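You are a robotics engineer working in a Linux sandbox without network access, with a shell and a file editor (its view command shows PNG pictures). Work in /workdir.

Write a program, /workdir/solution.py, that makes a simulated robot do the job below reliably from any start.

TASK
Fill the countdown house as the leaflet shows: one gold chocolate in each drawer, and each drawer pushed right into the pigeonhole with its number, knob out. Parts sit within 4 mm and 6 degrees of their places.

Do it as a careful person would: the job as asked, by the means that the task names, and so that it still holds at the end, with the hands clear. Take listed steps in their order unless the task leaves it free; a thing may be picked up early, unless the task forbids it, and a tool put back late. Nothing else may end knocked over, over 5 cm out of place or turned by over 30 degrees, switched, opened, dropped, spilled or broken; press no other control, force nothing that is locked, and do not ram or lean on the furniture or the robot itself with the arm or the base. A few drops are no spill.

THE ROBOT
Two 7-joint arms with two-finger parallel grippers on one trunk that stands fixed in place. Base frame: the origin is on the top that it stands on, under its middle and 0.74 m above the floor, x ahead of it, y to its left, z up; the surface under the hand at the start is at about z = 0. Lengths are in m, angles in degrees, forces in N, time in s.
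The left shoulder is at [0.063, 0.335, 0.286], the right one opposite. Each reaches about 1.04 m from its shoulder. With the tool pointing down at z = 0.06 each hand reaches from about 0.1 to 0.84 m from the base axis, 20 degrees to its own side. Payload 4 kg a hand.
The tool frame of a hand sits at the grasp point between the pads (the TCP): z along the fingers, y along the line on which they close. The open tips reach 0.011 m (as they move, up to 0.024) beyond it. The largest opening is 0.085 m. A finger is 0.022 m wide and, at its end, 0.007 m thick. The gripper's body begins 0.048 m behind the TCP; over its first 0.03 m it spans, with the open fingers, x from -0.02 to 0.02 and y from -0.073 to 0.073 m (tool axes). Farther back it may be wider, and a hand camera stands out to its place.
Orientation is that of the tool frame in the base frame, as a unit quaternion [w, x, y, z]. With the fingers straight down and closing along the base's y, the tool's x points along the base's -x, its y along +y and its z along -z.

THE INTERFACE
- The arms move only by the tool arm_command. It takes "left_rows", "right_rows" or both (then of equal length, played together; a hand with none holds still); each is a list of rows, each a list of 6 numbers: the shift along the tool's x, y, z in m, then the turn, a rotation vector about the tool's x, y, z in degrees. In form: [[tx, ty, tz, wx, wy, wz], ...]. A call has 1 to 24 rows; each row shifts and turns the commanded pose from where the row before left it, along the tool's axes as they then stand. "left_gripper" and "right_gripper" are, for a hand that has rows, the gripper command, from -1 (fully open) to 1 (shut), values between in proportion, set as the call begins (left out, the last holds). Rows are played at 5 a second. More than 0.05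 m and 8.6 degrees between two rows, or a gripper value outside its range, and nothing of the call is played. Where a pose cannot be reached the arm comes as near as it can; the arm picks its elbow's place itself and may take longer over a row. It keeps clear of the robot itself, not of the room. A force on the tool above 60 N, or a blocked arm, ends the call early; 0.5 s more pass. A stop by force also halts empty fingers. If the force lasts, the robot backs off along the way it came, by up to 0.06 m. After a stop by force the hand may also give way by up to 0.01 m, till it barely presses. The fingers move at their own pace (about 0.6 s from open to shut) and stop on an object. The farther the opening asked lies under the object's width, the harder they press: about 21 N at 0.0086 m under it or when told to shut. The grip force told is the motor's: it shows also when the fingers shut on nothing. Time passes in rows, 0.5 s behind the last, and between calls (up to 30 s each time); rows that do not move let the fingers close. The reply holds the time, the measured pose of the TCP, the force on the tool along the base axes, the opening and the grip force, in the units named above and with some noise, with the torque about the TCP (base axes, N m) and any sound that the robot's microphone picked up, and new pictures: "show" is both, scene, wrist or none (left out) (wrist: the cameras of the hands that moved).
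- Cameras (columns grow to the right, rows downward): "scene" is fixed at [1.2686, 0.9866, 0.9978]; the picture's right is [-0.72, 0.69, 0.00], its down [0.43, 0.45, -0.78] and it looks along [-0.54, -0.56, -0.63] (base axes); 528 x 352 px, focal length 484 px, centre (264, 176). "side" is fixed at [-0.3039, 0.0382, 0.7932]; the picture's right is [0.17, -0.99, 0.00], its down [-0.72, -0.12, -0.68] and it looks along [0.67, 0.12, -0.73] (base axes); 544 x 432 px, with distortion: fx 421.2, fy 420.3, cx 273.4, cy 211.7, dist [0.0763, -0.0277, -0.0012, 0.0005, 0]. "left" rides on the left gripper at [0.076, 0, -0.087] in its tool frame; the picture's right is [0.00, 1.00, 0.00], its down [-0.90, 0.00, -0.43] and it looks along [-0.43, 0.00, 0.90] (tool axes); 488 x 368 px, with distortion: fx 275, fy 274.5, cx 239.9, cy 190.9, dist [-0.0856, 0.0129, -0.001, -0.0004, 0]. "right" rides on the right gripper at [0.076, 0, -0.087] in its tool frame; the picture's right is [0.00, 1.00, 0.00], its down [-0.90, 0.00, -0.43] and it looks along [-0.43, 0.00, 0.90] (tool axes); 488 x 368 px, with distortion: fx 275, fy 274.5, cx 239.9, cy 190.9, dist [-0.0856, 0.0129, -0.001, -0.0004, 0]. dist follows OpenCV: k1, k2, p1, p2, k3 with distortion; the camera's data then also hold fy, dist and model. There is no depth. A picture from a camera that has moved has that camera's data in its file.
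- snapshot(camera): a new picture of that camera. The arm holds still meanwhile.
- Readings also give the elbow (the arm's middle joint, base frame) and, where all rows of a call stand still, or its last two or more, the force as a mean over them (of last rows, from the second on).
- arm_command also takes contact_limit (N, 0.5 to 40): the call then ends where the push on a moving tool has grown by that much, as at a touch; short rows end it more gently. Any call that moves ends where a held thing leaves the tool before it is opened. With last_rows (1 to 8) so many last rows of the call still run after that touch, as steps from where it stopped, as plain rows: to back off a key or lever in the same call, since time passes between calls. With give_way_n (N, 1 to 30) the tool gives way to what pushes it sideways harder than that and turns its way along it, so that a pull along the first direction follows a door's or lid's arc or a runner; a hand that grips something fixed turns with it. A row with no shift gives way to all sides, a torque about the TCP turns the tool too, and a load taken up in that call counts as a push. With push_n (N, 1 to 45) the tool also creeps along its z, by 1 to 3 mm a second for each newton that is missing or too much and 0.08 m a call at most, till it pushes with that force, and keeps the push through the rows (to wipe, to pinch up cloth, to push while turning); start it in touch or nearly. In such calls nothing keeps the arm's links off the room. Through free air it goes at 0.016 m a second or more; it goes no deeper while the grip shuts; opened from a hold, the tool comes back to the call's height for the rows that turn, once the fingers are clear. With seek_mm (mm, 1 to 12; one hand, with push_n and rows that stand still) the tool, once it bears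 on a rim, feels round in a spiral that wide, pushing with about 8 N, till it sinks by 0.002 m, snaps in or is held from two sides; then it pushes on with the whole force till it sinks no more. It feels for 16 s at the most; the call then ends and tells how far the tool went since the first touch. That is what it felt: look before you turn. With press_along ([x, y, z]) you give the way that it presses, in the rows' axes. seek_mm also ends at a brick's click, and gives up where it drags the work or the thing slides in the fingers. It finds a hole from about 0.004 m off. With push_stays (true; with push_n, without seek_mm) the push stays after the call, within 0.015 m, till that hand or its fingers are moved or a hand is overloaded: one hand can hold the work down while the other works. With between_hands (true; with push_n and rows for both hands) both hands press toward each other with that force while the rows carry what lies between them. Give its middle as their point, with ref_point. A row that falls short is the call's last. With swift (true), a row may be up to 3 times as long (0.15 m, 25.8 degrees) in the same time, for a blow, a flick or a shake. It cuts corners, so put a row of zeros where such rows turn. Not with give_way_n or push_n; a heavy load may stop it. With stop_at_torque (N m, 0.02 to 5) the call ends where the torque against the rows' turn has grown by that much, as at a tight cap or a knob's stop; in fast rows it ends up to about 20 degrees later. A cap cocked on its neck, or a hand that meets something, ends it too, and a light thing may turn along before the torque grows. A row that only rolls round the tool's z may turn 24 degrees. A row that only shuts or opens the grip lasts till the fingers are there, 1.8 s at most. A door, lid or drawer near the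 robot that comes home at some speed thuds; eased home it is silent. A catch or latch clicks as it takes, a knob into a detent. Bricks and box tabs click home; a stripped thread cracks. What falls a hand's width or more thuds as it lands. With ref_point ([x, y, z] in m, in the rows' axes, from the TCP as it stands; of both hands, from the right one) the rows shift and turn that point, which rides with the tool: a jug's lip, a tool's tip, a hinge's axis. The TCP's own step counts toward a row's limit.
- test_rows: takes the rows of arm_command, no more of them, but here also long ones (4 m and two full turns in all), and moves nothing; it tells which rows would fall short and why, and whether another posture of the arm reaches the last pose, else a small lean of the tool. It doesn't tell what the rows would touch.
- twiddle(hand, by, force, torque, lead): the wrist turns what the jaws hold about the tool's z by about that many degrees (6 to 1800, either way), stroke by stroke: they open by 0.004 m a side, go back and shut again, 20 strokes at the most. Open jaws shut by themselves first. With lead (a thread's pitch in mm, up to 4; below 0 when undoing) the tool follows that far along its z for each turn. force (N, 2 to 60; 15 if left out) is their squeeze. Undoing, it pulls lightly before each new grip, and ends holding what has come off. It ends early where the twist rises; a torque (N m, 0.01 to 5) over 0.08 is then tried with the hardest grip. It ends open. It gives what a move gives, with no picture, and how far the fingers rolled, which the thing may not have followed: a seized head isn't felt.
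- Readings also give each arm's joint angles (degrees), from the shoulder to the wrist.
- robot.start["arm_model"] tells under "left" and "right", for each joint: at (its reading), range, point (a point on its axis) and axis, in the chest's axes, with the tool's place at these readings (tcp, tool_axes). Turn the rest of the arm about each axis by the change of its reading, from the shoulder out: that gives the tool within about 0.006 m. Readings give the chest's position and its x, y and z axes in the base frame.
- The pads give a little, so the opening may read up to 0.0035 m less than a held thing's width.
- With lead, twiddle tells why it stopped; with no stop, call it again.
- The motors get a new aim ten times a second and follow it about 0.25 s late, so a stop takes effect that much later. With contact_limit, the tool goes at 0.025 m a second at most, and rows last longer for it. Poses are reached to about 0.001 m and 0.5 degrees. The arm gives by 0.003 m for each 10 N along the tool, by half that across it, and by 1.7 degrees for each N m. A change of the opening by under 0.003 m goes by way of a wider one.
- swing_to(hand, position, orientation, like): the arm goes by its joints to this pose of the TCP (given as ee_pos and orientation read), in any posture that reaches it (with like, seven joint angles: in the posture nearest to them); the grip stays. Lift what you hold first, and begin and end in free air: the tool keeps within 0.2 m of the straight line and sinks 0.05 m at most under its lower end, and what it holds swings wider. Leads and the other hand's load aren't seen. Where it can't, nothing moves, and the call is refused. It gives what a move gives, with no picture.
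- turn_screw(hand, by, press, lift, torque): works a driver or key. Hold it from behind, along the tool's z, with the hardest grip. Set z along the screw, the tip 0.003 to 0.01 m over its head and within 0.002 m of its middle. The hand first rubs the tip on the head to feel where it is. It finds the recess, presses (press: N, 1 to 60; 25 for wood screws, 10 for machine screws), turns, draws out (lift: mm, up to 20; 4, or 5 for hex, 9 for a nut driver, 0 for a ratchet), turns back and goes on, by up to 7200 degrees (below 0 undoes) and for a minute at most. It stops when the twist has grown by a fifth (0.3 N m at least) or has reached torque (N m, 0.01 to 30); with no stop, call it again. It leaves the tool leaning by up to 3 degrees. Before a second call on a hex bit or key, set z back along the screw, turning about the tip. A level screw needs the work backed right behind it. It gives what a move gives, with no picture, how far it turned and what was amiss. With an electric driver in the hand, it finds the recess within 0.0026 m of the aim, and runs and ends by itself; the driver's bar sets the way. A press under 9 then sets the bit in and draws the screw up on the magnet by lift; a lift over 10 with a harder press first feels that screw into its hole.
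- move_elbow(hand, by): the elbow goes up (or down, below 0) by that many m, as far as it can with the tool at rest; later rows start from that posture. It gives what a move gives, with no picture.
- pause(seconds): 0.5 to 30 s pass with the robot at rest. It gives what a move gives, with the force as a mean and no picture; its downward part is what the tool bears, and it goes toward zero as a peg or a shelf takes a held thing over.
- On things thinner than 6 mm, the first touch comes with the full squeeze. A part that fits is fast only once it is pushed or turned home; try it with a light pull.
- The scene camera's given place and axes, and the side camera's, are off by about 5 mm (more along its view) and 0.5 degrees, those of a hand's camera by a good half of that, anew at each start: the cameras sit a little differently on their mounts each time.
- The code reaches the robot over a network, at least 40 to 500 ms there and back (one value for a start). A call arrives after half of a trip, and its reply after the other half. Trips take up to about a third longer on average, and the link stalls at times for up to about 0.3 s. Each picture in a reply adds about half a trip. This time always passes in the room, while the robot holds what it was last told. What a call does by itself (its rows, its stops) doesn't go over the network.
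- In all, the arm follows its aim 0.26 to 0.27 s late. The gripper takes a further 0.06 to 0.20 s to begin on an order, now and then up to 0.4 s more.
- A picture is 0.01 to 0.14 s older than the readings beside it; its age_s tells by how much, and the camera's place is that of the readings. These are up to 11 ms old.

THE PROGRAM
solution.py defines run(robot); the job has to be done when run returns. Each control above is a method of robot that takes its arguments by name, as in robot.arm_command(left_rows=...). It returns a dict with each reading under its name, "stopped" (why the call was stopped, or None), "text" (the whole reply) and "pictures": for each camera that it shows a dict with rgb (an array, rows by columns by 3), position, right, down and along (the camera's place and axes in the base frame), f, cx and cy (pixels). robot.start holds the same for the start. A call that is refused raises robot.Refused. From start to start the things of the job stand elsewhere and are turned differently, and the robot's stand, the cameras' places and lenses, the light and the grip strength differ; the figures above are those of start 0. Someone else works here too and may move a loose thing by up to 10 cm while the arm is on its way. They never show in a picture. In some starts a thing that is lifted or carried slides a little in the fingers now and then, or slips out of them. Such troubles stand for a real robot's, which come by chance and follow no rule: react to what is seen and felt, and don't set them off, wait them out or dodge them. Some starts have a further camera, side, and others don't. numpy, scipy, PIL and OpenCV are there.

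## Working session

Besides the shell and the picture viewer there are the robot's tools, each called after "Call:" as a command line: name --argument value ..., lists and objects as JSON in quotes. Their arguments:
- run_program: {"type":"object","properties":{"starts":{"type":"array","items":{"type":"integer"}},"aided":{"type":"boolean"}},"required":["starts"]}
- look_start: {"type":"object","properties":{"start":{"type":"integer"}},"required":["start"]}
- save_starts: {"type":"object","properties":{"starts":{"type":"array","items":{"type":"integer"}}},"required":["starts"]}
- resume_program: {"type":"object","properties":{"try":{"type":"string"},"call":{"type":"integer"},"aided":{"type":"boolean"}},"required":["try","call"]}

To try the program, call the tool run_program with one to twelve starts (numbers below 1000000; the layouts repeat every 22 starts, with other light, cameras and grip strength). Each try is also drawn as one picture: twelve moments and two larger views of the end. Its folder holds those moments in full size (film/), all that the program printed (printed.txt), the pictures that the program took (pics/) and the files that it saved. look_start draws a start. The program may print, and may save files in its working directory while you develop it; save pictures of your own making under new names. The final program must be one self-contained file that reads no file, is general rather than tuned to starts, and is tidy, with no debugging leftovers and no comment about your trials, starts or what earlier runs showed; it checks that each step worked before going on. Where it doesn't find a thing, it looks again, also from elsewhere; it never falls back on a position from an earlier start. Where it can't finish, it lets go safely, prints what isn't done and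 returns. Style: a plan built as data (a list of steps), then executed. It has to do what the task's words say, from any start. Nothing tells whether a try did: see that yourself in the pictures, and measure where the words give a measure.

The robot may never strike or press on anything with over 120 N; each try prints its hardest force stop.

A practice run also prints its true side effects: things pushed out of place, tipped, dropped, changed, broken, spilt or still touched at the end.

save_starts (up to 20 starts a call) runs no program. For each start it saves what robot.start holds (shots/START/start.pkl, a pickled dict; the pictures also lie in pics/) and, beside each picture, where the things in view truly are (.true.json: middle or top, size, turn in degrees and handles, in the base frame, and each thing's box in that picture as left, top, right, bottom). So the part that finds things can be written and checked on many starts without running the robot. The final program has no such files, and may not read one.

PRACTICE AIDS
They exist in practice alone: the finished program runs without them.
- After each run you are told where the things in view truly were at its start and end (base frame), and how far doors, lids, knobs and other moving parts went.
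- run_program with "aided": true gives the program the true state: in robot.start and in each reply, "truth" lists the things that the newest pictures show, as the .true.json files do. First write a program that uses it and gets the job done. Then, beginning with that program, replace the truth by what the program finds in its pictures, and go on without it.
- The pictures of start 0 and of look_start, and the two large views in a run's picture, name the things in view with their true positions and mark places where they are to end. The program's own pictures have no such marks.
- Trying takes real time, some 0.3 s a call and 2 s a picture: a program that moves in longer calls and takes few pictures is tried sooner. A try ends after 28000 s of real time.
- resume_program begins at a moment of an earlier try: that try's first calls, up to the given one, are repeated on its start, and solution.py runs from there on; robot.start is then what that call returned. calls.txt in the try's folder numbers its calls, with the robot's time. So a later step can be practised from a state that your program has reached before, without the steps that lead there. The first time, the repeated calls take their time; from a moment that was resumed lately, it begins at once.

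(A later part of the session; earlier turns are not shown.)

```bash
cd /workdir; ls; ls src dev runs; wc -l src/*.py; cat src/p1_geometry.py src/p2_things.py
```

```text
dev
pics
runs
shots
solution.py
src
start0
dev:
a.png
b.png
c.png
core.py
core0.py
debug.py
dims.py
dims2.py
e1.py
e2.py
e3.py
e4.py
ed.py
lib0.py
mont.py
mounts.pkl
o1.txt
o2.txt
pm.py
rect.py
show.py
t1.py
t2.py
t3.py
t4.py
t5.py
t6.py
t7.py
t8.py
top.py
tr.py

runs:
003_start1
004_start1
005_start13
006_start1
006_start16

src:
p1_geometry.py
p2_things.py
p3_vision.py
p4_world.py
p5_arms.py
p6_station.py
p7_job.py
  168 src/p1_geometry.py
  185 src/p2_things.py
  378 src/p3_vision.py
  102 src/p4_world.py
  211 src/p5_arms.py
  104 src/p6_station.py
  319 src/p7_job.py
 1467 total
"""Fill the countdown house: a chocolate into each drawer, each drawer into its pigeonhole.

Lengths are in metres and angles in degrees. Poses are 4 x 4 matrices in the base frame.
The house and the drawers have x to the right, y away from their front and z up.
"""
import itertools
from dataclasses import dataclass, replace

import cv2
import numpy as np
from scipy.spatial.transform import Rotation

MM = 0.001
UP = np.array([0.0, 0.0, 1.0])
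HANDS = ("left", "right")


# ---------------------------------------------------------------- geometry

def turn(x=0.0, y=0.0, z=0.0):
    """The pose that turns by a rotation vector."""
    pose = np.eye(4)
    pose[:3, :3] = cv2.Rodrigues(np.radians([x, y, z], dtype=float))[0]
    return pose


def shift(x=0.0, y=0.0, z=0.0):
    pose = np.eye(4)
    pose[:3, 3] = x, y, z
    return pose


def nudge(six):
    """The pose of a shift in millimetres and a turn in degrees."""
    return shift(*np.asarray(six[:3]) * MM) @ turn(*six[3:])


def on_table(x, y, yaw):
    return shift(x, y) @ turn(z=yaw)


def inverse(pose):
    out = np.eye(4)
    out[:3, :3] = pose[:3, :3].T
    out[:3, 3] = -pose[:3, :3].T @ pose[:3, 3]
    return out


def apply(pose, points):
    return np.asarray(points) @ pose[:3, :3].T + pose[:3, 3]


def yaw_of(pose):
    return np.degrees(np.arctan2(pose[1, 0], pose[0, 0]))


def turn_between(a, b):
    """The rotation vector from pose a to pose b, in a's axes."""
    return Rotation.from_matrix(a[:3, :3].T @ b[:3, :3]).as_rotvec(degrees=True)


def apart(a, b):
    """Distance and angle between two poses."""
    return np.linalg.norm(a[:3, 3] - b[:3, 3]), np.linalg.norm(turn_between(a, b))


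def blend(a, b, part):
    out = a @ turn(*turn_between(a, b) * part)
    out[:3, 3] = a[:3, 3] + (b[:3, 3] - a[:3, 3]) * part
    return out


def wrap(angle):
    return (angle + 180.0) % 360.0 - 180.0


def unit(vectors):
    return vectors / (np.linalg.norm(vectors, axis=-1, keepdims=True) + 1e-12)


def raised(pose, height):
    return shift(z=height) @ pose


def spun(pose, middle, angle):
    """The pose turned about the upright line through its point `middle`."""
    pivot = apply(pose, middle)
    return shift(*pivot) @ turn(z=angle) @ shift(*-pivot) @ pose


def between(poses, stride=0.04, angle=8.0):
    """Poses in small steps along straight lines through these, without the first."""
    steps = []
    for a, b in zip(poses, poses[1:]):
        count = int(np.ceil(max(*np.divide(apart(a, b), (stride, angle)), 1e-6)))
        steps += [blend(a, b, (k + 1) / count) for k in range(count)]
    return steps


class Blocks:
    """Boxes, each with its pose and its half sizes."""

    def __init__(self, poses=np.zeros((0, 4, 4)), halves=np.zeros((0, 3))):
        self.poses, self.halves = poses, halves

    def __add__(self, other):
        return Blocks(np.vstack([self.poses, other.poses]), np.vstack([self.halves, other.halves]))

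    def at(self, poses):
        """These boxes moved to a pose, or to each of several."""
        poses = np.reshape(poses, (-1, 1, 4, 4))
        return Blocks((poses @ self.poses).reshape(-1, 4, 4), np.tile(self.halves, (len(poses), 1)))

    def grown(self, margin):
        return Blocks(self.poses, self.halves + margin)

    def corners(self):
        local = self.halves[:, None] * list(itertools.product((-1, 1), repeat=3))
        return local @ self.poses[:, :3, :3].transpose(0, 2, 1) + self.poses[:, None, :3, 3]

    def local(self, points):
        return (np.reshape(points, (1, -1, 3)) - self.poses[:, None, :3, 3]) @ self.poses[:, :3, :3]

    def contain(self, points):
        return (np.abs(self.local(points)) <= self.halves[:, None]).all(axis=2).any(axis=0)

    def hide(self, points, eye):
        """Which of the points lie behind or in a box, seen from `eye`."""
        start, half = self.local(eye), self.halves[:, None] - 0.1 * MM
        way = self.local(points) - start
        way[np.abs(way) < 1e-9] = 1e-9
        one, two = (-half - start) / way, (half - start) / way
        enter, leave = np.minimum(one, two).max(axis=2), np.maximum(one, two).min(axis=2)
        return ((enter < leave) & (enter < 1) & (leave > 0)).any(axis=0)

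    def gap(self, other, far=0.03):
        """The least gap between these boxes and the others, up to `far`; below 0 they overlap."""
        over = np.abs(other.local(self.poses[:, :3, 3])) - other.halves[:, None]
        j, i = np.nonzero(over.max(axis=2) < np.linalg.norm(self.halves, axis=1) + far)
        a, b = self.poses[i, :3, :3], other.poses[j, :3, :3]
        faces = [turned.transpose(0, 2, 1) for turned in (a, b)]
        crossed = np.cross(faces[0][:, :, None], faces[1][:, None]).reshape(-1, 9, 3)
        axes = unit(np.concatenate(faces + [crossed + 1e-6], axis=1))
        offset = (other.poses[j] - self.poses[i])[:, :3, 3:]
        gaps = (np.abs(axes @ offset) - np.abs(axes @ a) @ self.halves[i, :, None]
                - np.abs(axes @ b) @ other.halves[j, :, None])
        return gaps.max(axis=1).min(initial=far)


def boxes(*ranges, frame=np.eye(4)):
    """Blocks from their x, y and z ranges in millimetres, in the axes of `frame`."""
    ranges = np.array(ranges, float) * MM
    return Blocks(np.array([frame @ shift(*middle) for middle in ranges.mean(axis=2)]),
                  np.ptp(ranges, axis=2) / 2)


def rod(a, b, radius):
    """A square block round the line from a to b."""
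    along = unit(np.subtract(b, a))
    across = unit(np.cross(along, (0.1, 0.9, 0.2)))
    pose = shift(*np.add(a, b) / 2)
    pose[:3, :3] = np.array([across, np.cross(along, across), along]).T
    return Blocks(pose[None], np.array([[radius, radius, np.linalg.norm(np.subtract(b, a)) / 2]]))


NOTHING = Blocks()


# ---------------------------------------------------------------- the things

# The leaflet's order, which is that of the numbers on drawers and pigeonholes.
COLOURS = ("red", "orange", "yellow", "green", "teal", "blue", "purple", "pink")

# Hue from, hue to, least and most saturation, least brightness.
PAINT = {
    "red": (-6, 15, 0.36, 1, 0.10), "orange": (17, 38, 0.45, 1, 0.15),
    "yellow": (40, 66, 0.38, 1, 0.15), "green": (102, 138, 0.29, 1, 0.06),
    "teal": (155, 198, 0.27, 1, 0.06), "blue": (205, 240, 0.25, 1, 0.07),
    "purple": (250, 300, 0.20, 1, 0.06), "pink": (-36, -3, 0.15, 0.62, 0.22),
    "gold": (24, 54, 0.45, 1, 0.12), "wood": (24, 54, 0.22, 0.66, 0.18),
    "navy": (180, 250, 0.10, 1, 0.04), "white": (-180, 180, 0, 0.22, 0.50),
    "table": (66, 160, 0.10, 0.29, 0.20),
}
TABLE_TINT = np.array([0.885, 1, 0.83], np.float32)     # the colours are balanced on the table


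def chain(*corners):
    return list(zip(corners, corners[1:]))


def mirrored(edges):
    return list(edges) + [tuple((-x, y, z) for x, y, z in edge) for edge in edges]


def grid(xs, ys, zs, frame=np.eye(4)):
    return apply(frame, np.array(list(itertools.product(xs, ys, zs)), float) * MM)


class Shape:
    """A thing's blocks, points along its edges, and points of known paint on its surface."""

    def __init__(self, blocks, edges, spacing, painted):
        self.blocks, self.painted = blocks, painted
        points, ways = [], []
        for a, b in np.array(edges, float) * MM:
            count = max(1, int(np.linalg.norm(b - a) / (spacing * MM)))
            points += [a + (b - a) * (k + 1) / (count + 1) for k in range(count)]
            ways += [unit(b - a)] * count
        self.points, self.ways = np.array(points), np.array(ways)

    def edges(self, eye):
        """The edge points that show from `eye`, and the directions of their edges."""
        seen = ~self.blocks.hide(self.points, eye)
        return self.points[seen], self.ways[seen]

    def paints(self, eye):
        return [(paint, points[~self.blocks.hide(points, eye)]) for paint, points in self.painted]


class Chocolate(Shape):
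    """A cylinder with a dome: its only edge is its outline."""

    RADIUS, SHOULDER, HEIGHT = 12 * MM, 11.5 * MM, 21 * MM

    def __init__(self):
        ring = np.array([apply(turn(z=a), (9 * MM, 0, 11 * MM)) for a in range(0, 360, 30)])
        self.painted = [("gold", ring)]
        self.blocks = sum((boxes(((-11.1, 11.1), (-4.6, 4.6), (0, 21)), frame=turn(z=a))
                           for a in range(0, 180, 45)), NOTHING)

    def edges(self, eye):
        ray = unit(UP * self.SHOULDER - eye)
        across = unit(np.cross(ray, (1.0, 0.01, 0.0)))
        angles = np.radians(np.arange(0, 360, 10))[:, None]
        outward = np.cos(angles) * across + np.sin(angles) * np.cross(ray, across)
        axes = np.array([self.RADIUS, self.RADIUS, self.HEIGHT - self.SHOULDER])
        dome = unit(outward * axes) * axes + UP * self.SHOULDER
        foot = unit(outward * (1, 1, 0)) * self.RADIUS
        return np.where(outward[:, 2:] >= 0, dome, foot), np.cross(ray, outward)

    def paints(self, eye):
        return self.painted


# A drawer's origin is the middle of its front's lower edge.
DRAWER_WIDTH, DRAWER_LENGTH, DRAWER_RIM, DRAWER_FLOOR = 50 * MM, 57 * MM, 37 * MM, 3 * MM
DRAWER_MIDDLE = np.array([0, 28.5, 19]) * MM
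DRAWER_HULL = boxes(((-25, 25), (0, 57), (0, 38)))
KNOB_WIDTH, KNOB_HEIGHT = 14 * MM, 15 * MM


def drawer_shape(colour):
    out, inner, top, rim = 24.8, 22.2, 40.3, 36.4
    blocks = boxes(((-out, out), (0, 2.8), (0, top)), ((-out, out), (54.1, 56.9), (0, rim)),
                   ((-out, -inner), (0, 56.9), (0, rim)), ((inner, out), (0, 56.9), (0, rim)),
                   ((-out, out), (0, 56.9), (0, 3.2)), ((-6.5, 6.5), (-18, 0), (8.5, 21.5)))
    edges = [((-out, y, z), (out, y, z)) for y, z in ((0, top), (0, 0), (56.9, rim), (56.9, 0))]
    edges += [((-inner, y, z), (inner, y, z)) for y, z in ((2.8, top), (54.1, rim), (54.1, 3.2))]
    edges += mirrored(chain((out, 5, rim), (out, 56.9, rim), (out, 56.9, 0), (out, 0, 0),
                            (out, 0, top)) + [((inner, 5, rim), (inner, 54.1, rim))])
    body = np.vstack([grid((-23.5, 23.5), (8, 22, 36, 50), (rim,)),
                      grid((-15, 0, 15), (1.5,), (top,)), grid((-15, 0, 15), (55.5,), (rim,)),
                      grid((-out, -inner, inner, out), (9, 29, 48), (9, 28)),
                      grid((-17, 17), (0, 2.8, 54.1, 56.9), (9, 28)),
                      grid((-17, 17), (9, 29, 48), (0,))])
    knob = np.vstack([grid((-3, 3), (-10, -14), (8.5, 21.5)), grid((-3, 3), (-18,), (12, 18)),
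                      grid((-6.5, 6.5), (-10, -14), (12, 18))])
    return Shape(blocks, edges, 5, [(colour, body), ("wood", knob)])


# The house's origin is the middle of its plinth's underside.
HOUSE_FRONT, HOLE_PITCH, HOLE_FLOORS, HOLE_HEIGHT = -50.5, 58, (85, 35), 45


def pigeonhole(colour):
    """Where a drawer sits in the house when it is right in."""
    row, column = divmod(COLOURS.index(colour), 4)
    return shift((column - 1.5) * HOLE_PITCH * MM, HOUSE_FRONT * MM, HOLE_FLOORS[row] * MM)


def house_shape():
    front, back, ridge, slope, eaves = HOUSE_FRONT, 12.4, 216.7, 0.63, 131.2
    blocks = boxes(((-132.7, 132.7), (front - 0.5, 53.4), (0, 34.8)),
                   ((-118.5, 118.5), (front - 0.7, back), (80, 84.7)),
                   ((-118.5, 118.5), (front, back), (129.3, 135)),
                   ((-118.5, 118.5), (back - 5, back), (35, 135)),
                   ((-80, 80), (front, back), (135, 160)), ((-40, 40), (front, back), (160, 186)))
    edges, roof = [], []
    for wall in np.arange(-2, 3) * HOLE_PITCH:
        blocks += boxes(((wall - 2.8, wall + 2.8), (front, back), (35, 130)))
        edges += [((wall + side, front, z + 2), (wall + side, front, z + HOLE_HEIGHT))
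                  for side in (-2.85, 2.85) for z in HOLE_FLOORS]
    for middle in (np.arange(4) - 1.5) * HOLE_PITCH:
        edges += [((middle - 27, front - y, z), (middle + 27, front - y, z))
                  for y, z in ((0.8, 80), (0.8, 84.7), (0, 129.3), (0, 135))]
    for side in (-1, 1):
        frame = shift(z=ridge * MM) @ turn(y=side * np.degrees(np.arctan(slope)))
        blocks += boxes(((0, side * 155), (front - 3.3, back + 2), (-5, 0)), frame=frame)
        roof.append(grid(side * np.linspace(10, 145, 7), (front + 4, -19, back - 4), (0,), frame))
    low = ridge - eaves * slope
    edges += mirrored(chain((0, front - 3.3, ridge), (eaves, front - 3.3, low),
                            (eaves, back + 2, low), (0, back + 2, ridge))
                      + [((0, front - 3.3, ridge - 6), (128, front - 3.3, ridge - 6 - 128 * slope))]
                      + chain((0, front - 0.5, 0), (132.7, front - 0.5, 0), (132.7, front - 0.5, 34.8),
                              (132.7, 53.4, 34.8), (0, 53.4, 34.8)))
    wood = np.vstack([grid(np.linspace(-120, 120, 7), (front - 0.5, 53.4), (10, 25)),
                      grid(np.linspace(-120, 120, 7), (30, 45), (35,)),
                      grid((-133, 133), (-35, 0, 35), (10, 25)),
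                      grid((-119, 119), (-35, 0), (55, 100))])
    gable = np.vstack([grid((-75, 75), (front,), (141, 150)), grid((-45, 45), (front,), (160,)),
                       grid((-20, 20), (front,), (183,))])
    return Shape(blocks, edges, 9, [("red", np.vstack(roof)), ("wood", wood), ("navy", gable)])


def leaflet_shape():
    """A card that leans back on a foot; its origin is the middle of its lower edge."""
    lean = turn(x=-30)
    corners = grid((-210, 210), (0,), (0, 297), lean)[[0, 1, 3, 2, 0]] / MM
    margin = np.vstack([grid((-204, 204), (0,), np.linspace(15, 285, 10), lean),
                        grid(np.linspace(-190, 190, 10), (0,), (4, 292), lean)])
    plan = grid(np.linspace(105, 185, 5), (0,), (25, 35), lean)
    blocks = (boxes(((-210, 210), (0, 25), (12, 297)), frame=lean)
              + boxes(((-210, 210), (20, 184), (0, 25)), ((-210, 210), (90, 184), (0, 140))))
    return Shape(blocks, chain(*corners), 15, [("white", margin), ("red", plan)])


TRAY_FLOOR = 4 * MM
CHOCOLATE = Chocolate()
SHAPES = {colour: drawer_shape(colour) for colour in COLOURS}
SHAPES.update(house=house_shape(), leaflet=leaflet_shape(), chocolate=CHOCOLATE)

# The hand, in its tool frame.
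CAMERA = shift(0.076, 0, -0.0866) @ turn(y=-25.5) @ turn(z=90)
HAND_BODY = boxes(((-58, -30), (-24, 24), (-120, -79)), ((64, 100), (-17, 17), (-114, -80)),
                  ((30, 82), (-48, 48), (-170, -138)), ((-38, 38), (-38, 38), (-170, -92)))


def fingertip(opening):
    """How far the fingertips reach beyond the tool point."""
    return np.sqrt(0.057 ** 2 - (opening / 2 - 0.005) ** 2) - 0.0326


def fingers(opening):
    tip, pad = fingertip(opening) / MM, opening / 2 / MM
    ranges = [((-11, 11), (pad, pad + 7), (tip - 37, tip)),
              ((-7.5, 7.5), (pad + 7, pad + 13), (tip - 37, tip - 6)),
              ((-14, 14), (pad, pad + 17), (tip - 50, tip - 37)),
              ((-15, 15), (pad / 2, pad + 31), (tip - 62, tip - 43)),
              ((-18, 18), (0, pad / 2 + 52), (-56, -44)),
              ((-20, 20), (0, pad / 4 + 63), (-92, -56))]
    return boxes(*[(x, np.multiply(side, y), z) for x, y, z in ranges for side in (-1, 1)])
```

```bash
cd /workdir; cat src/p3_vision.py
```

```text
# ---------------------------------------------------------------- pictures

def camera_pose(picture):
    pose = shift(*picture["position"])
    axes = np.array([picture["right"], picture["down"], picture["along"]], float).T
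    pose[:3, :3] = Rotation.from_matrix(axes).as_matrix()
    return pose


class View:
    """A picture and its camera. `mount` corrects the camera's given place."""

    def __init__(self, picture, mount=np.eye(4), opening=None):
        self.given = camera_pose(picture)
        self.pose = self.given @ mount
        self.doubt = 0.008 if opening is None else 0.0      # a fixed camera is placed roughly
        self.focal = np.array([picture["f"], picture.get("fy", picture["f"])], float)
        self.centre = np.array([picture["cx"], picture["cy"]], float)
        self.lens = np.array(picture.get("dist", np.zeros(5)), float)
        self.image = cv2.GaussianBlur(np.asarray(picture["rgb"], np.float32), (0, 0), 0.6)
        self.hsv = cv2.cvtColor(self.image / 255, cv2.COLOR_RGB2HSV)
        table = self.image[self.matching("table")]
        if len(table) > 5000:
            tint = np.median(table, axis=0)
            self.hsv = cv2.cvtColor(self.image * (TABLE_TINT * tint[1] / tint / 255), cv2.COLOR_RGB2HSV)
        self.cache = {}
        clear = np.zeros(self.image.shape[:2], np.uint8)
        clear[3:-3, 3:-3] = 1
        for corners in fingers(opening).corners() if opening is not None else ():
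            pixels = self.pixels(apply(inverse(CAMERA @ mount), corners))
            outline = cv2.convexHull(pixels.round().astype(np.int32))
            cv2.fillConvexPoly(clear, outline, 0)
            cv2.polylines(clear, [outline], True, 0, 9)
        self.clear = clear.astype(np.float32)

    @property
    def eye(self):
        return self.pose[:3, 3]

    def pixels(self, points):
        """Project points given in the camera's axes."""
        flat = np.clip(points[..., :2] / np.maximum(points[..., 2:], 1e-3), -1.4, 1.4)
        x, y = flat[..., 0], flat[..., 1]
        k1, k2, p1, p2, k3 = self.lens
        r2 = x * x + y * y
        gain = 1 + r2 * (k1 + r2 * (k2 + r2 * k3))
        bent = np.stack([x * gain + 2 * p1 * x * y + p2 * (r2 + 2 * x * x),
                         y * gain + p1 * (r2 + 2 * y * y) + 2 * p2 * x * y], axis=-1)
        return bent * self.focal + self.centre

    def project(self, points):
        return self.pixels(apply(inverse(self.pose), points))

    def at_height(self, pixels, height):
        """Where the rays through these pixels meet a level plane."""
        pixels = (np.reshape(pixels, (-1, 1, 2)) - self.centre) / self.focal
        flat = cv2.undistortPoints(pixels, np.eye(3), self.lens)[:, 0]
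        rays = np.c_[flat, np.ones(len(flat))] @ self.pose[:3, :3].T
        return self.eye + rays * ((height - self.eye[2]) / np.minimum(rays[:, 2:], -1e-3))

    def scale(self, point):
        """Pixels per metre at a point."""
        return self.focal[0] / max(apply(inverse(self.pose), point)[2], 0.02)

    @staticmethod
    def read(image, pixels):
        columns = np.clip(np.rint(pixels[..., 0]), 0, image.shape[1] - 1).astype(int)
        rows = np.clip(np.rint(pixels[..., 1]), 0, image.shape[0] - 1).astype(int)
        return image[rows, columns]

    def shows(self, points, hiders=NOTHING):
        """Which of the points lie in the picture, clear of the fingers and of these blocks."""
        return (self.read(self.clear, self.project(points)) > 0) & ~hiders.hide(points, self.eye)

    def matching(self, name):
        low, high, least, most, light = PAINT[name]
        hue, saturation, value = np.moveaxis(self.hsv, -1, 0)
        return (((hue - low) % 360 <= high - low) & (value >= light)
                & (saturation >= least) & (saturation <= most))

    def paint(self, name):
        if name not in self.cache:
            allowed = self.clear - self.paint("table") if name == "white" else self.clear
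            self.cache[name] = allowed * self.matching(name)
        return self.cache[name]

    def blobs(self, name, height, least, most):
        """Middles of the patches of a paint with an area in this range, largest first."""
        mask = cv2.morphologyEx(self.paint(name), cv2.MORPH_CLOSE, np.ones((3, 3)))
        found = []
        for outline in cv2.findContours(mask.astype(np.uint8), cv2.RETR_EXTERNAL,
                                        cv2.CHAIN_APPROX_SIMPLE)[0]:
            moments = cv2.moments(cv2.convexHull(outline))
            if moments["m00"] < 12:
                continue
            middle = self.at_height(np.array([moments["m10"], moments["m01"]]) / moments["m00"],
                                    height)[0]
            area = cv2.contourArea(outline) / self.scale(middle) ** 2
            if least <= area <= most and np.linalg.norm(middle[:2]) < 1.15:
                found.append((area, middle))
        return [middle for _, middle in sorted(found, key=lambda blob: -blob[0])]

    def edge_maps(self, blur):
        """How strong an edge is at each pixel, for eight directions of its normal."""
        level = max(0, int(round(2 * np.log2(max(blur, 0.7) / 0.7))))
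        if level not in self.cache:
            sigma = 0.7 * 2 ** (level / 2)
            smooth = cv2.GaussianBlur(np.sqrt(self.image + 10), (0, 0), sigma)
            gx, gy = (cv2.Sobel(smooth, cv2.CV_32F, *way) * np.float32((sigma + 0.5) / 8)
                      for way in ((1, 0), (0, 1)))
            xx, xy, yy = (np.einsum("ijk,ijk->ij", a, b) for a, b in ((gx, gx), (gx, gy), (gy, gy)))
            across = [np.sqrt(np.abs(xx * np.cos(a) ** 2 + xy * np.sin(2 * a) + yy * np.sin(a) ** 2),
                              dtype=np.float32) for a in np.arange(8) * np.pi / 8]
            maps = np.maximum(np.array(across) - np.roll(across, 4, axis=0), 0)
            self.cache[level] = maps / (maps + 0.8) * self.clear
        return self.cache[level]

    def normals(self, points, ways):
        pixels = self.project(points)
        along = unit(self.project(points + ways * MM) - pixels)
        return pixels, along[:, ::-1] * (1, -1)

    def nearest_edges(self, pixels, normals, reach):
        """The offset along each normal to a strong edge close by, and that edge's strength."""
        offsets = np.arange(-reach - 1, reach + 1.01, 0.25)
        profile = 0
        for aside in (-1.5, 0, 1.5):
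            line = (pixels + normals[:, ::-1] * (aside, -aside))[:, None]
            line = (line + normals[:, None] * offsets[:, None]).astype(np.float32)
            profile = profile + cv2.remap(self.image, line[..., 0], line[..., 1], cv2.INTER_CUBIC,
                                          borderMode=cv2.BORDER_REPLICATE) / 3
        slope = np.linalg.norm(profile[:, 4:] - profile[:, :-4], axis=-1)
        before, here, after, offsets = slope[:, :-2], slope[:, 1:-1], slope[:, 2:], offsets[3:-3]
        merit = ((here >= before) & (here > after)) * here * np.exp(-(offsets / reach) ** 2)
        best = np.arange(len(merit)), merit.argmax(axis=1)
        bend = np.minimum(before[best] - 2 * here[best] + after[best], -1e-6)
        found = offsets[best[1]] + 0.125 * np.clip((before[best] - after[best]) / bend, -1, 1)
        return found, here[best] * (merit[best] > 0)


# ---------------------------------------------------------------- fitting shapes to pictures

LEVEL = (20, 20, 0, 0, 0, 20)       # how freely a pose may change, in mm and degrees
FREE = (20, 20, 20, 20, 20, 20)
FAINT = 4.0                         # the weakest edge that counts, in grey levels per pixel


class Sighting:
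    """A shape's edge points at a pose, paired with the edges that a picture shows there."""

    def __init__(self, view, shape, pose, reach, hiders=NOTHING):
        points, ways = shape.edges(apply(inverse(pose), view.eye))
        seen = view.shows(apply(pose, points), hiders)
        self.view, self.points, self.share = view, points[seen], seen.mean()
        self.pixels = self.normals = np.zeros((0, 2))
        self.offsets = self.weights = np.zeros(0)
        if seen.any():
            self.pixels, self.normals = view.normals(apply(pose, self.points),
                                                     ways[seen] @ pose[:3, :3].T)
            self.offsets, strength = view.nearest_edges(self.pixels, self.normals, reach)
            self.weights = (strength > FAINT) * np.minimum(strength / 20, 1)

    def misfit(self, pose, camera):
        pixels = self.view.pixels(apply(inverse(camera) @ pose, self.points))
        return (((pixels - self.pixels) * self.normals).sum(axis=1) - self.offsets) * self.weights

    def support(self):
        """The share of the edge points in sight that have an edge right at them."""
        return ((np.abs(self.offsets) < 1.0) & (self.weights > 0)).sum() / max(len(self.points), 8)


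def solve(misfit, values, freedom):
    """Robust least squares; `freedom` tells how far from zero each value is likely to be."""
    values, freedom = np.array(values, float), np.array(freedom, float)
    free = np.flatnonzero(freedom)
    errors = misfit(values)
    slopes = np.array([(misfit(values + step) - errors) / 0.01
                       for step in np.eye(len(values))[free] * 0.01]).T
    prior, change = 1 / freedom[free] ** 2, np.zeros(len(free))
    for width in (3.0, 1.5, 0.8, 0.5, 0.5):
        weighted = slopes.T / (1 + ((errors + slopes @ change) / width) ** 2)
        change = -np.linalg.solve(weighted @ slopes + np.diag(prior),
                                  weighted @ errors + prior * values[free])
    values[free] += change
    return values


def refine(view, shape, pose, hiders=NOTHING, freedom=LEVEL, pivot=None, reaches=(3, 2, 1.5, 1.5)):
    """Move a pose, in the axes of `pivot`, till the shape's edges lie on those of the picture."""
    pivot = shift(*pose[:3, 3]) if pivot is None else pivot

    def moved(six):
        return pivot @ nudge(six) @ inverse(pivot) @ pose

    six = np.zeros(6)
    for reach in reaches:
        sighting = Sighting(view, shape, moved(six), reach, hiders)
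        if len(sighting.points) < 8:
            break
        six = solve(lambda values: sighting.misfit(moved(values), view.pose), six, freedom)
    return moved(six)


def paint_counts(view, shape, pose, moves, hiders=NOTHING):
    """For each paint of a shape and each move of it, how many points have it and how many show."""
    counts = []
    for name, points in shape.paints(apply(inverse(pose), view.eye)):
        points = apply(pose, points)
        pixels = view.project(points[~hiders.hide(points, view.eye)] + moves[:, None])
        counts.append([view.read(image, pixels).sum(axis=1) for image in (view.paint(name), view.clear)])
    return np.swapaxes(counts, 0, 1)


def paint_merit(hits, seen):
    shares = (hits + 1) / (seen + 2.5)
    return 0.7 * shares[0] + 0.3 * shares[1:].sum(axis=0)


def best_move(view, shape, pose, step, count, hiders=NOTHING, plane=np.eye(4)):
    """Slide a pose over a grid in the x and y of `plane`; the best score and the pose that has it."""
    moves = grid(*[np.arange(-count, count + 1) * step / MM] * 2, (0,)) @ plane[:3, :3].T
    points, ways = shape.edges(apply(inverse(pose), view.eye))
    thin = max(1, len(points) // 70)
    points, ways = apply(pose, points[::thin]), ways[::thin] @ pose[:3, :3].T
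    normals = view.normals(points, ways)[1]
    way = np.rint(np.arctan2(normals[:, 1], normals[:, 0]) / np.pi * 8).astype(int) % 8
    maps = view.edge_maps(0.45 * step * view.scale(pose[:3, 3]))
    pixels = np.clip(np.rint(view.project(points + moves[:, None])), 0,
                     (maps.shape[2] - 1, maps.shape[1] - 1)).astype(int)
    scores = (2 * maps[way, pixels[..., 1], pixels[..., 0]].mean(axis=1)
              + 1.4 * paint_merit(*paint_counts(view, shape, pose, moves, hiders)))
    return scores.max(), shift(*moves[scores.argmax()]) @ pose


class Find:
    """A pose of a shape, and how well a picture bears it out."""

    def __init__(self, view, shape, pose, hiders=NOTHING):
        sighting = Sighting(view, shape, pose, 1.5, hiders)
        self.pose, self.share, self.support = pose, sighting.share, sighting.support()
        hits, seen = paint_counts(view, shape, pose, np.zeros((1, 3)), hiders)[..., 0]
        self.paint = hits.sum() / max(seen.sum(), 4)
        self.merit = self.support + paint_merit(hits, seen)

    def holds(self, support=0.65, share=0.6):
        return self.support >= support and self.share >= share and self.paint >= 0.55


def search(view, shape, poses, middle, step, count, spin, hiders=NOTHING, keep=4):
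    """The best find near any of these poses, which lie `spin` degrees apart."""
    rough = sorted((best_move(view, shape, pose, step, count, hiders) for pose in poses),
                   key=lambda tried: -tried[0])
    kept = []
    for _, pose in rough:
        if len(kept) < keep and all(apart(pose, other)[1] > 2.5 * spin for other in kept):
            kept.append(pose)
    finds = []
    for pose in kept:
        for part in (0.4, 0.16):
            pose = max((best_move(view, shape, spun(pose, middle, k * part * spin), part * step, 2,
                                  hiders) for k in (-1, 0, 1)), key=lambda tried: tried[0])[1]
        finds.append(Find(view, shape, refine(view, shape, pose, hiders), hiders))
    return max(finds, key=lambda find: find.merit)


def all_round(place, middle, spin, rest=np.eye(4), span=360):
    """Poses that put the point `middle` of a thing resting so over a place, at every yaw."""
    x, y, _ = apply(rest, middle)
    return [on_table(*place[:2], yaw) @ shift(-x, -y) @ rest for yaw in np.arange(0, span, spin)]


def best_of(finds, *limits):
    finds = [find for find in finds if find.holds(*limits)]
    return max(finds, key=lambda find: find.merit) if finds else None


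# The height and area of a large thing's red patch, and the point of the thing below it.
LANDMARKS = {"house": (0.17, 0.0035, 0.05, (0, -0.018, 0)),
             "leaflet": (0.03, 0.0008, 0.008, (0.145, 0.018, 0))}


def find_landmark(view, name, hiders=NOTHING):
    height, least, most, middle = LANDMARKS[name]
    finds = [search(view, SHAPES[name], all_round(place, middle, 6), middle, 0.011, 6, 6, hiders)
             for place in view.blobs("red", height, least, most)[:4]]
    return best_of(finds, 0.5, 0.45)


def resting(rotation):
    """The pose of a drawer that is turned so and touches the table."""
    return raised(rotation, -SHAPES["red"].blocks.at(rotation).corners()[..., 2].min())


UPRIGHT = [np.eye(4)]
TIPPED = [resting(rotation) for rotation in (turn(y=90), turn(y=-90), turn(x=-90), turn(x=184),
                                             turn(x=131))]


def find_drawer(view, colour, rests=UPRIGHT, hiders=NOTHING):
    finds = []
    for place in view.blobs(colour, 0.024, 0.0005, 0.008)[:3]:
        if hiders.hide(place, view.eye)[0]:
            continue
        for rest in rests:
            finds.append(search(view, SHAPES[colour], all_round(place, DRAWER_MIDDLE, 10, rest),
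                                DRAWER_MIDDLE, 0.004, 3, 10, hiders))
    return best_of(finds)


def find_again(view, name, pose, hiders=NOTHING, turns=(0,)):
    """The best find close to where a thing was last seen."""
    middle = apply(inverse(pose), apply(pose, SHAPES[name].blocks.poses[:, :3, 3]).mean(axis=0))
    step, spin = (0.004, 8) if name in COLOURS else (0.008, 3)
    poses = [spun(pose, middle, angle + k * spin) for angle in turns for k in (-1, 0, 1)]
    return search(view, SHAPES[name], poses, middle, step, 4, spin, hiders, len(turns))


def find_held(view, shape, pose, tool):
    """A thing in the fingers, which may have slid and turned between the pads."""
    pads = tool @ shift(z=0.015) @ turn(x=90)
    freedom = (4, 4, 2, 0, 0, 0) if shape is CHOCOLATE else (4, 4, 2, 2, 2, 6)
    find = Find(view, shape, refine(view, shape, pose, NOTHING, freedom, pads))
    if find.support > 0.88:
        return find
    rough = [best_move(view, shape, pads @ turn(z=angle) @ inverse(pads) @ pose, 0.002, 6,
                       plane=pads) for angle in ((0,) if shape is CHOCOLATE else range(-30, 31, 3))]
    finds = [Find(view, shape, refine(view, shape, pose, NOTHING, freedom, pads))
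             for _, pose in sorted(rough, key=lambda tried: -tried[0])[:4]]
    return max([find] + finds, key=lambda find: find.merit)


def find_chocolate(view, pose, hiders=NOTHING):
    pose = best_move(view, CHOCOLATE, pose, 0.0015, 4, hiders)[1]
    pose = refine(view, CHOCOLATE, pose, hiders, (20, 20, 0, 0, 0, 0))
    return Find(view, CHOCOLATE, pose, hiders)


def find_chocolates(view, hiders=NOTHING):
    """Poses of the loose chocolates in sight, on the tray or on the table."""
    poses = []
    for place in view.blobs("gold", 0.014, 0.00025, 0.0008):
        around = view.project(grid((-20, 0, 20), (-20, 0, 20), (0,)) + place * (1, 1, 0))
        white, table = (view.read(view.paint(name), around).sum() for name in ("white", "table"))
        if white + table >= 3 and not hiders.hide(place, view.eye)[0]:
            find = find_chocolate(view, shift(*place[:2], TRAY_FLOOR * (white >= table)), hiders)
            if find.holds(0.65, 0.7):
                poses.append(find.pose)
    return poses


def calibrate(seen):
    """A hand camera's place on its mount, from (view, name, pose, hiders) of things on the table."""
    start = {name: pose for _, name, pose, _ in seen}
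    views = list(dict.fromkeys(view for view, *_ in seen))
    freedom = (4, 4, 4, 0.4, 0.4, 0.4) + (1, 1, 1, 0.1, 0.1, 0.1) * len(views) + LEVEL * len(start)
    values = np.zeros(len(freedom))

    def placed(values):
        mount, *moves = map(nudge, values.reshape(-1, 6))
        return ({view: view.given @ mount @ move for view, move in zip(views, moves)},
                {name: start[name] @ move for name, move in zip(start, moves[len(views):])})

    def misfit(values):
        cameras, poses = placed(values)
        return np.concatenate([sighting.misfit(poses[name], cameras[sighting.view])
                               for name, sighting in sightings])

    for _ in range(3):
        sightings = [(name, Sighting(view, SHAPES[name], pose, 1.5, hiders))
                     for view, name, pose, hiders in seen]
        values = solve(misfit, solve(misfit, values, freedom), freedom)
        cameras, poses = placed(values)
        for view in views:
            view.pose = cameras[view]
        seen = [(view, name, poses[name], hiders) for view, name, _, hiders in seen]
    return nudge(values[:6])
```

```bash
cd /workdir; cat src/p4_world.py src/p5_arms.py
```

```text
# ---------------------------------------------------------------- what is known of the table

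TABLE = boxes(((-2000, 2000), (-2000, 2000), (-500, 0)))
CELL, CELLS, CORNER = 0.01, (130, 170), np.array([-0.2, -0.85])


def shape_of(name):
    return SHAPES[name.split()[0]]


def upright(pose):
    return pose[2, 2] > 0.98


class World:
    """Where the things were last seen, and which parts of the table are bare."""

    def __init__(self):
        self.poses = {}             # of the things that stand on the table
        self.blur = {}              # how far off each of these poses may be
        self.filled = {}            # the chocolate's pose in each filled drawer
        self.housed = set()
        self.numbers = itertools.count()
        self.bare = np.zeros(CELLS, bool)

    def chocolates(self):
        return [name for name in self.poses if name.startswith("chocolate")]

    def forget(self, name):
        self.poses.pop(name, None)

    def hole(self, colour):
        return self.poses["house"] @ pigeonhole(colour)

    def solids(self, *spared):
        poses = dict(self.poses)
        if "house" in poses:
            poses.update({colour: self.hole(colour) for colour in self.housed})
        return sum((shape_of(name).blocks.at(pose) for name, pose in poses.items()
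                    if name not in spared), NOTHING)

    def is_bare(self, points):
        cells = np.rint((points[:, :2] - CORNER) / CELL).astype(int)
        return self.bare[tuple(np.clip(cells, 0, np.subtract(CELLS, 1)).T)].all()

    def blur_of(self, view, pose):
        return max(view.doubt, 1 / view.scale(pose[:3, 3]))

    def note(self, name, pose, blur):
        """Take a pose unless a sharper picture has shown the thing at that same place."""
        if name in self.poses and blur > 1.5 * self.blur[name]:
            if apart(pose, self.poses[name])[0] < 3 * blur + 3 * MM:
                return
        self.poses[name], self.blur[name] = pose, blur

    def observe(self, view, hiders=NOTHING, held=None):
        for name in ("house", "leaflet") + COLOURS:
            if name not in self.housed and name != held:
                self.follow(view, name, hiders + self.solids(name))
        self.follow_chocolates(view, hiders + self.solids(*self.chocolates()))
        cells = np.argwhere(np.ones(CELLS))
        points = np.c_[cells * CELL + CORNER, np.zeros(len(cells))]
        seen = np.flatnonzero(view.shows(points))
        seen = seen[~(hiders + self.solids()).grown(0.004 + view.doubt).hide(points[seen], view.eye)]
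        if not view.doubt:
            self.bare.flat[seen] = view.read(view.paint("table"), view.project(points[seen]))

    def follow(self, view, name, hiders):
        """Bring a thing's pose up to date, or forget it where its place is seen to be empty."""
        known, share = self.poses.get(name), 0
        if known is not None:
            share = Sighting(view, SHAPES[name], known, 1.5, hiders).share
        if share >= 0.6:
            blur = self.blur_of(view, known)
            turns = (0,)
            if blur < 0.8 * self.blur[name] and self.blur[name] > (1 if name in COLOURS else 4) * MM:
                turns = (0, 90, 180, 270) if name in COLOURS else (0, 180)
            find = find_again(view, name, known, hiders, turns)
            if find.holds(0.55, 0.55):
                return self.note(name, find.pose, blur)
        if name in COLOURS:
            find = find_drawer(view, name, UPRIGHT, hiders)
        else:
            find = find_landmark(view, name, hiders) if known is None or share > 0.8 else None
        if find and (known is None or share > 0.8 or find.support > 0.75):
            self.note(name, find.pose, self.blur_of(view, find.pose))
        elif share > 0.8 and not view.doubt:
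            self.forget(name)

    def follow_chocolates(self, view, hiders):
        unseen = self.chocolates()
        for pose in find_chocolates(view, hiders):
            same = [name for name in unseen if apart(pose, self.poses[name])[0] < 0.026]
            name = same[0] if same else f"chocolate {next(self.numbers)}"
            unseen = [other for other in unseen if other != name]
            self.note(name, pose, self.blur_of(view, pose))
        for name in unseen if not view.doubt else ():
            find = Find(view, CHOCOLATE, self.poses[name], hiders)
            if find.share > 0.9 and find.paint < 0.4:
                self.forget(name)


# ---------------------------------------------------------------- the arms

SAFE_HEIGHT = 0.34          # of the tool point, for a swing above all things
WRIST = 0.31                # from the wrist's middle to the tool point
MAST = rod((0, 0, 0), (-0.16, 0, 1.0), 0.03) + boxes(((-60, 70), (-75, 75), (0, 130)))


class Setback(Exception):
    """A step did not work out; it is tried anew after another look."""


def pointing(azimuth, tilt=0.0):
    """The tool with its camera toward an azimuth and its fingers tilted that way from down."""
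    return turn(z=azimuth) @ turn(x=180) @ turn(y=tilt)


def looking(target, azimuth, tilt, distance):
    """The tool pose that has a target in the middle of the picture's part above the fingers."""
    spot = apply(CAMERA, unit(np.array([0, -0.25, 1])) * distance)
    return shift(*target) @ pointing(azimuth, tilt) @ shift(*-spot)


@dataclass
class Leg:
    """A stretch of the tool's way, and what the hand and its load must keep clear of on it."""

    poses: list
    opening: float
    obstacles: Blocks
    margin: float = 2 * MM
    load: Blocks = NOTHING

    def gap(self):
        steps = self.poses[:1] + between(self.poses, 0.015)
        hand = fingers(self.opening) + HAND_BODY.grown(5 * MM)
        return min(hand.at(steps).gap(self.obstacles + TABLE),
                   self.load.at(steps).gap(self.obstacles)) - self.margin


class Arm:
    """The model of an arm, to try out moves before they are made."""

    def __init__(self, start, side):
        model = start["arm_model"][side]
        chest = shift(*start["chest position"])
        chest[:3, :3] = np.transpose(start["chest axes"])
        self.zero, self.range = np.array(model["at"]), np.array(model["range"])
        self.points = apply(chest, model["point"])
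        self.axes = unit(np.array(model["axis"]) @ chest[:3, :3].T)
        self.tool = chest @ shift(*model["tcp"])
        self.tool[:3, :3] = chest[:3, :3] @ Rotation.from_matrix(
            np.transpose(model["tool_axes"])).as_matrix()
        self.twists = np.zeros((7, 4, 4))
        self.twists[:, :3, :3] = np.cross(np.eye(3), self.axes[:, None])
        self.twists[:, :3, 3] = np.cross(self.points, self.axes)
        self.shoulder, elbow, wrist = self.points[[1, 3, 5]]
        upper, fore = unit(elbow - self.shoulder), unit(wrist - elbow)
        self.rods = {2: rod(self.shoulder + 0.16 * upper, elbow + 0.05 * upper, 0.05),
                     4: rod(elbow, wrist + 0.04 * fore, 0.045),
                     5: rod(wrist, apply(self.tool, (0, 0, -0.17)), 0.042)}
        self.column = rod(self.points[0] * (1, 1, 0), self.points[0] * (1, 1, 0) + 0.33 * UP, 0.052)
        self.park = shift(self.shoulder[0] + 0.34, self.shoulder[1], 0.45) @ pointing(0)
        self.parked = next(self.postures(self.park))

    def frames(self, posture):
        """How each link has moved from where the model shows it."""
        angles = np.radians(posture - self.zero)[:, None, None]
        turns = (np.eye(4) + self.twists * np.sin(angles)
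                 + self.twists @ self.twists * (1 - np.cos(angles)))
        return np.array(list(itertools.accumulate(turns, np.matmul)))

    def links(self, postures):
        frames = np.array([self.frames(posture) for posture in postures])
        return sum((link.at(frames[:, joint]) for joint, link in self.rods.items()), NOTHING)

    def body(self, posture):
        hand = (HAND_BODY + fingers(0.085)).at(self.frames(posture)[6] @ self.tool)
        return self.links([posture]) + hand

    def reach(self, pose, posture, swivel=None):
        """The posture for a pose that is nearest to the given one; `swivel` sets the elbow aside."""
        aside = unit(np.cross(UP, apply(pose, (0, 0, -WRIST)) - self.shoulder))
        for _ in range(40):
            frames = self.frames(posture)
            tool = frames[6] @ self.tool
            axes = (frames[:, :3, :3] @ self.axes[..., None])[..., 0]
            points = (frames[:, :3, :3] @ self.points[..., None])[..., 0] + frames[:, :3, 3]
            twist = cv2.Rodrigues(pose[:3, :3] @ tool[:3, :3].T)[0][:, 0]
            error = np.r_[pose[:3, 3] - tool[:3, 3], 0.3 * twist]
            slopes = np.c_[np.cross(axes, tool[:3, 3] - points), 0.3 * axes].T
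            if swivel is not None:
                error = np.r_[error, swivel - (points[3] - self.shoulder) @ aside]
                lever = np.cross(axes, points[3] - points) @ aside
                slopes = np.vstack([slopes, lever * (np.arange(7) < 3)])
            if np.linalg.norm(error) < 0.5 * MM:
                return posture
            change = np.degrees(slopes.T @ np.linalg.solve(
                slopes @ slopes.T + 3e-4 * np.eye(len(error)), error))
            posture = posture + change * min(1, 25 / np.abs(change).max())
        return None

    def allows(self, posture, margin=12):
        return (posture is not None
                and (np.abs(posture - self.range.mean(axis=1)) < np.ptp(self.range, axis=1) / 2
                     - margin).all())

    def postures(self, pose):
        """Postures with the elbow up that reach a pose, the plainest first."""
        wrist = apply(pose, (0, 0, -WRIST)) - self.shoulder
        ahead = np.cross(self.axes[1], UP)
        azimuth = np.degrees(np.arctan2(wrist[1], wrist[0]) - np.arctan2(ahead[1], ahead[0]))
        seed = np.array([wrap(self.zero[0] + azimuth * self.axes[0, 2]), 25, 0, 80, 0, 70, 0])
        for flip in (False, True):
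            for swivel in (0, 0.07, -0.07, 0.14, -0.14):
                posture = self.reach(pose, seed, swivel)
                if posture is not None and flip:
                    other = posture * (1, 1, 1, 1, 1, -1, 1) + (0, 0, 0, 0, 180, 0, 180)
                    posture = self.reach(pose, other, swivel)
                if posture is not None and self.allows(wrap(posture)):
                    yield wrap(posture)

    def follow(self, poses, posture, obstacles, margin=12):
        """Whether the arm gets through these poses, within its joints' ranges and clear of things."""
        path = [posture]
        for pose in between(poses):
            path.append(self.reach(pose, path[-1]))
            if not self.allows(path[-1], margin) or np.abs(path[-1] - path[-2]).max() > 25:
                return False
        upper = self.rods[2].at([inverse(frames[6] @ self.tool) @ frames[2]
                                 for frames in map(self.frames, path)])
        return min(self.links(path).gap(obstacles + TABLE), upper.gap(HAND_BODY)) > 0.008

    def aloft(self, pose):
        """The pose raised above all things and brought to a distance that suits the arm."""
        top = raised(pose, max(0, SAFE_HEIGHT - pose[2, 3]))
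        *wrist, height = apply(top, (0, 0, -WRIST)) - self.shoulder
        out, farthest = np.linalg.norm(wrist), np.sqrt(max(0.69 ** 2 - height ** 2, 0.1))
        return shift(*unit(np.array(wrist)) * (np.clip(out, 0.27, farthest) - out)) @ top


class Hand:
    """Commands and readings of one hand. `reading` is shared with the other hand."""

    def __init__(self, robot, reading, side):
        self.robot, self.reading, self.side = robot, reading, side
        self.arm = Arm(robot.start, side)
        self.mount = None           # of its camera, once that is calibrated
        self.trail = []             # the poses it has gone through with what it holds

    @property
    def pose(self):
        w, x, y, z = self.reading[f"{self.side}_orientation"]
        pose = shift(*self.reading[f"{self.side}_ee_pos"])
        pose[:3, :3] = Rotation.from_quat([x, y, z, w]).as_matrix()
        return pose

    @property
    def posture(self):
        return np.array(self.reading[f"{self.side}_joint angles"], float)

    @property
    def opening(self):
        return self.reading[f"{self.side}_opening"]

    def call(self, control, **arguments):
        try:
            self.reading.update(control(**arguments))
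        except self.robot.Refused as refusal:
            raise Setback(f"a move was refused: {refusal}") from None
        return self.reading["stopped"]

    def play(self, rows, opening=None, touch=None):
        arguments = {f"{self.side}_rows": rows}
        if opening is not None:
            arguments[f"{self.side}_gripper"] = float(np.clip(1 - opening / 0.0425, -1, 1))
        if touch is not None:
            arguments["contact_limit"] = touch
        return self.call(self.robot.arm_command, **arguments)

    def grip(self, opening):
        self.play([[0.0] * 6] * 2, opening)

    def glide(self, poses, stride=0.04, opening=None, touch=None):
        """Go through poses on straight lines; tells why the move stopped early, if it did."""
        steps = [self.pose] + between([self.pose] + poses, stride)
        rows = [np.r_[(inverse(a) @ b)[:3, 3], turn_between(a, b)].tolist()
                for a, b in zip(steps, steps[1:])]
        for first in range(0, len(rows), 24):
            stopped = self.play(rows[first:first + 24], opening, touch)
            if stopped:
                return stopped
        return None

    def move(self, *poses, **manner):
        self.arrived(poses[-1], self.glide(list(poses), **manner))

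    def swing(self, pose, posture):
        x, y, z, w = Rotation.from_matrix(pose[:3, :3]).as_quat().tolist()
        self.arrived(pose, self.call(self.robot.swing_to, hand=self.side, orientation=[w, x, y, z],
                                     position=pose[:3, 3].tolist(), like=posture.tolist()))

    def arrived(self, pose, stopped):
        distance, angle = apart(self.pose, pose)
        if stopped or distance > 6 * MM or angle > 3:
            raise Setback(stopped or f"the {self.side} hand fell short of its aim")

    def view(self):
        picture = self.robot.snapshot(camera=self.side)["pictures"][self.side]
        return View(picture, np.eye(4) if self.mount is None else self.mount, self.opening)
```

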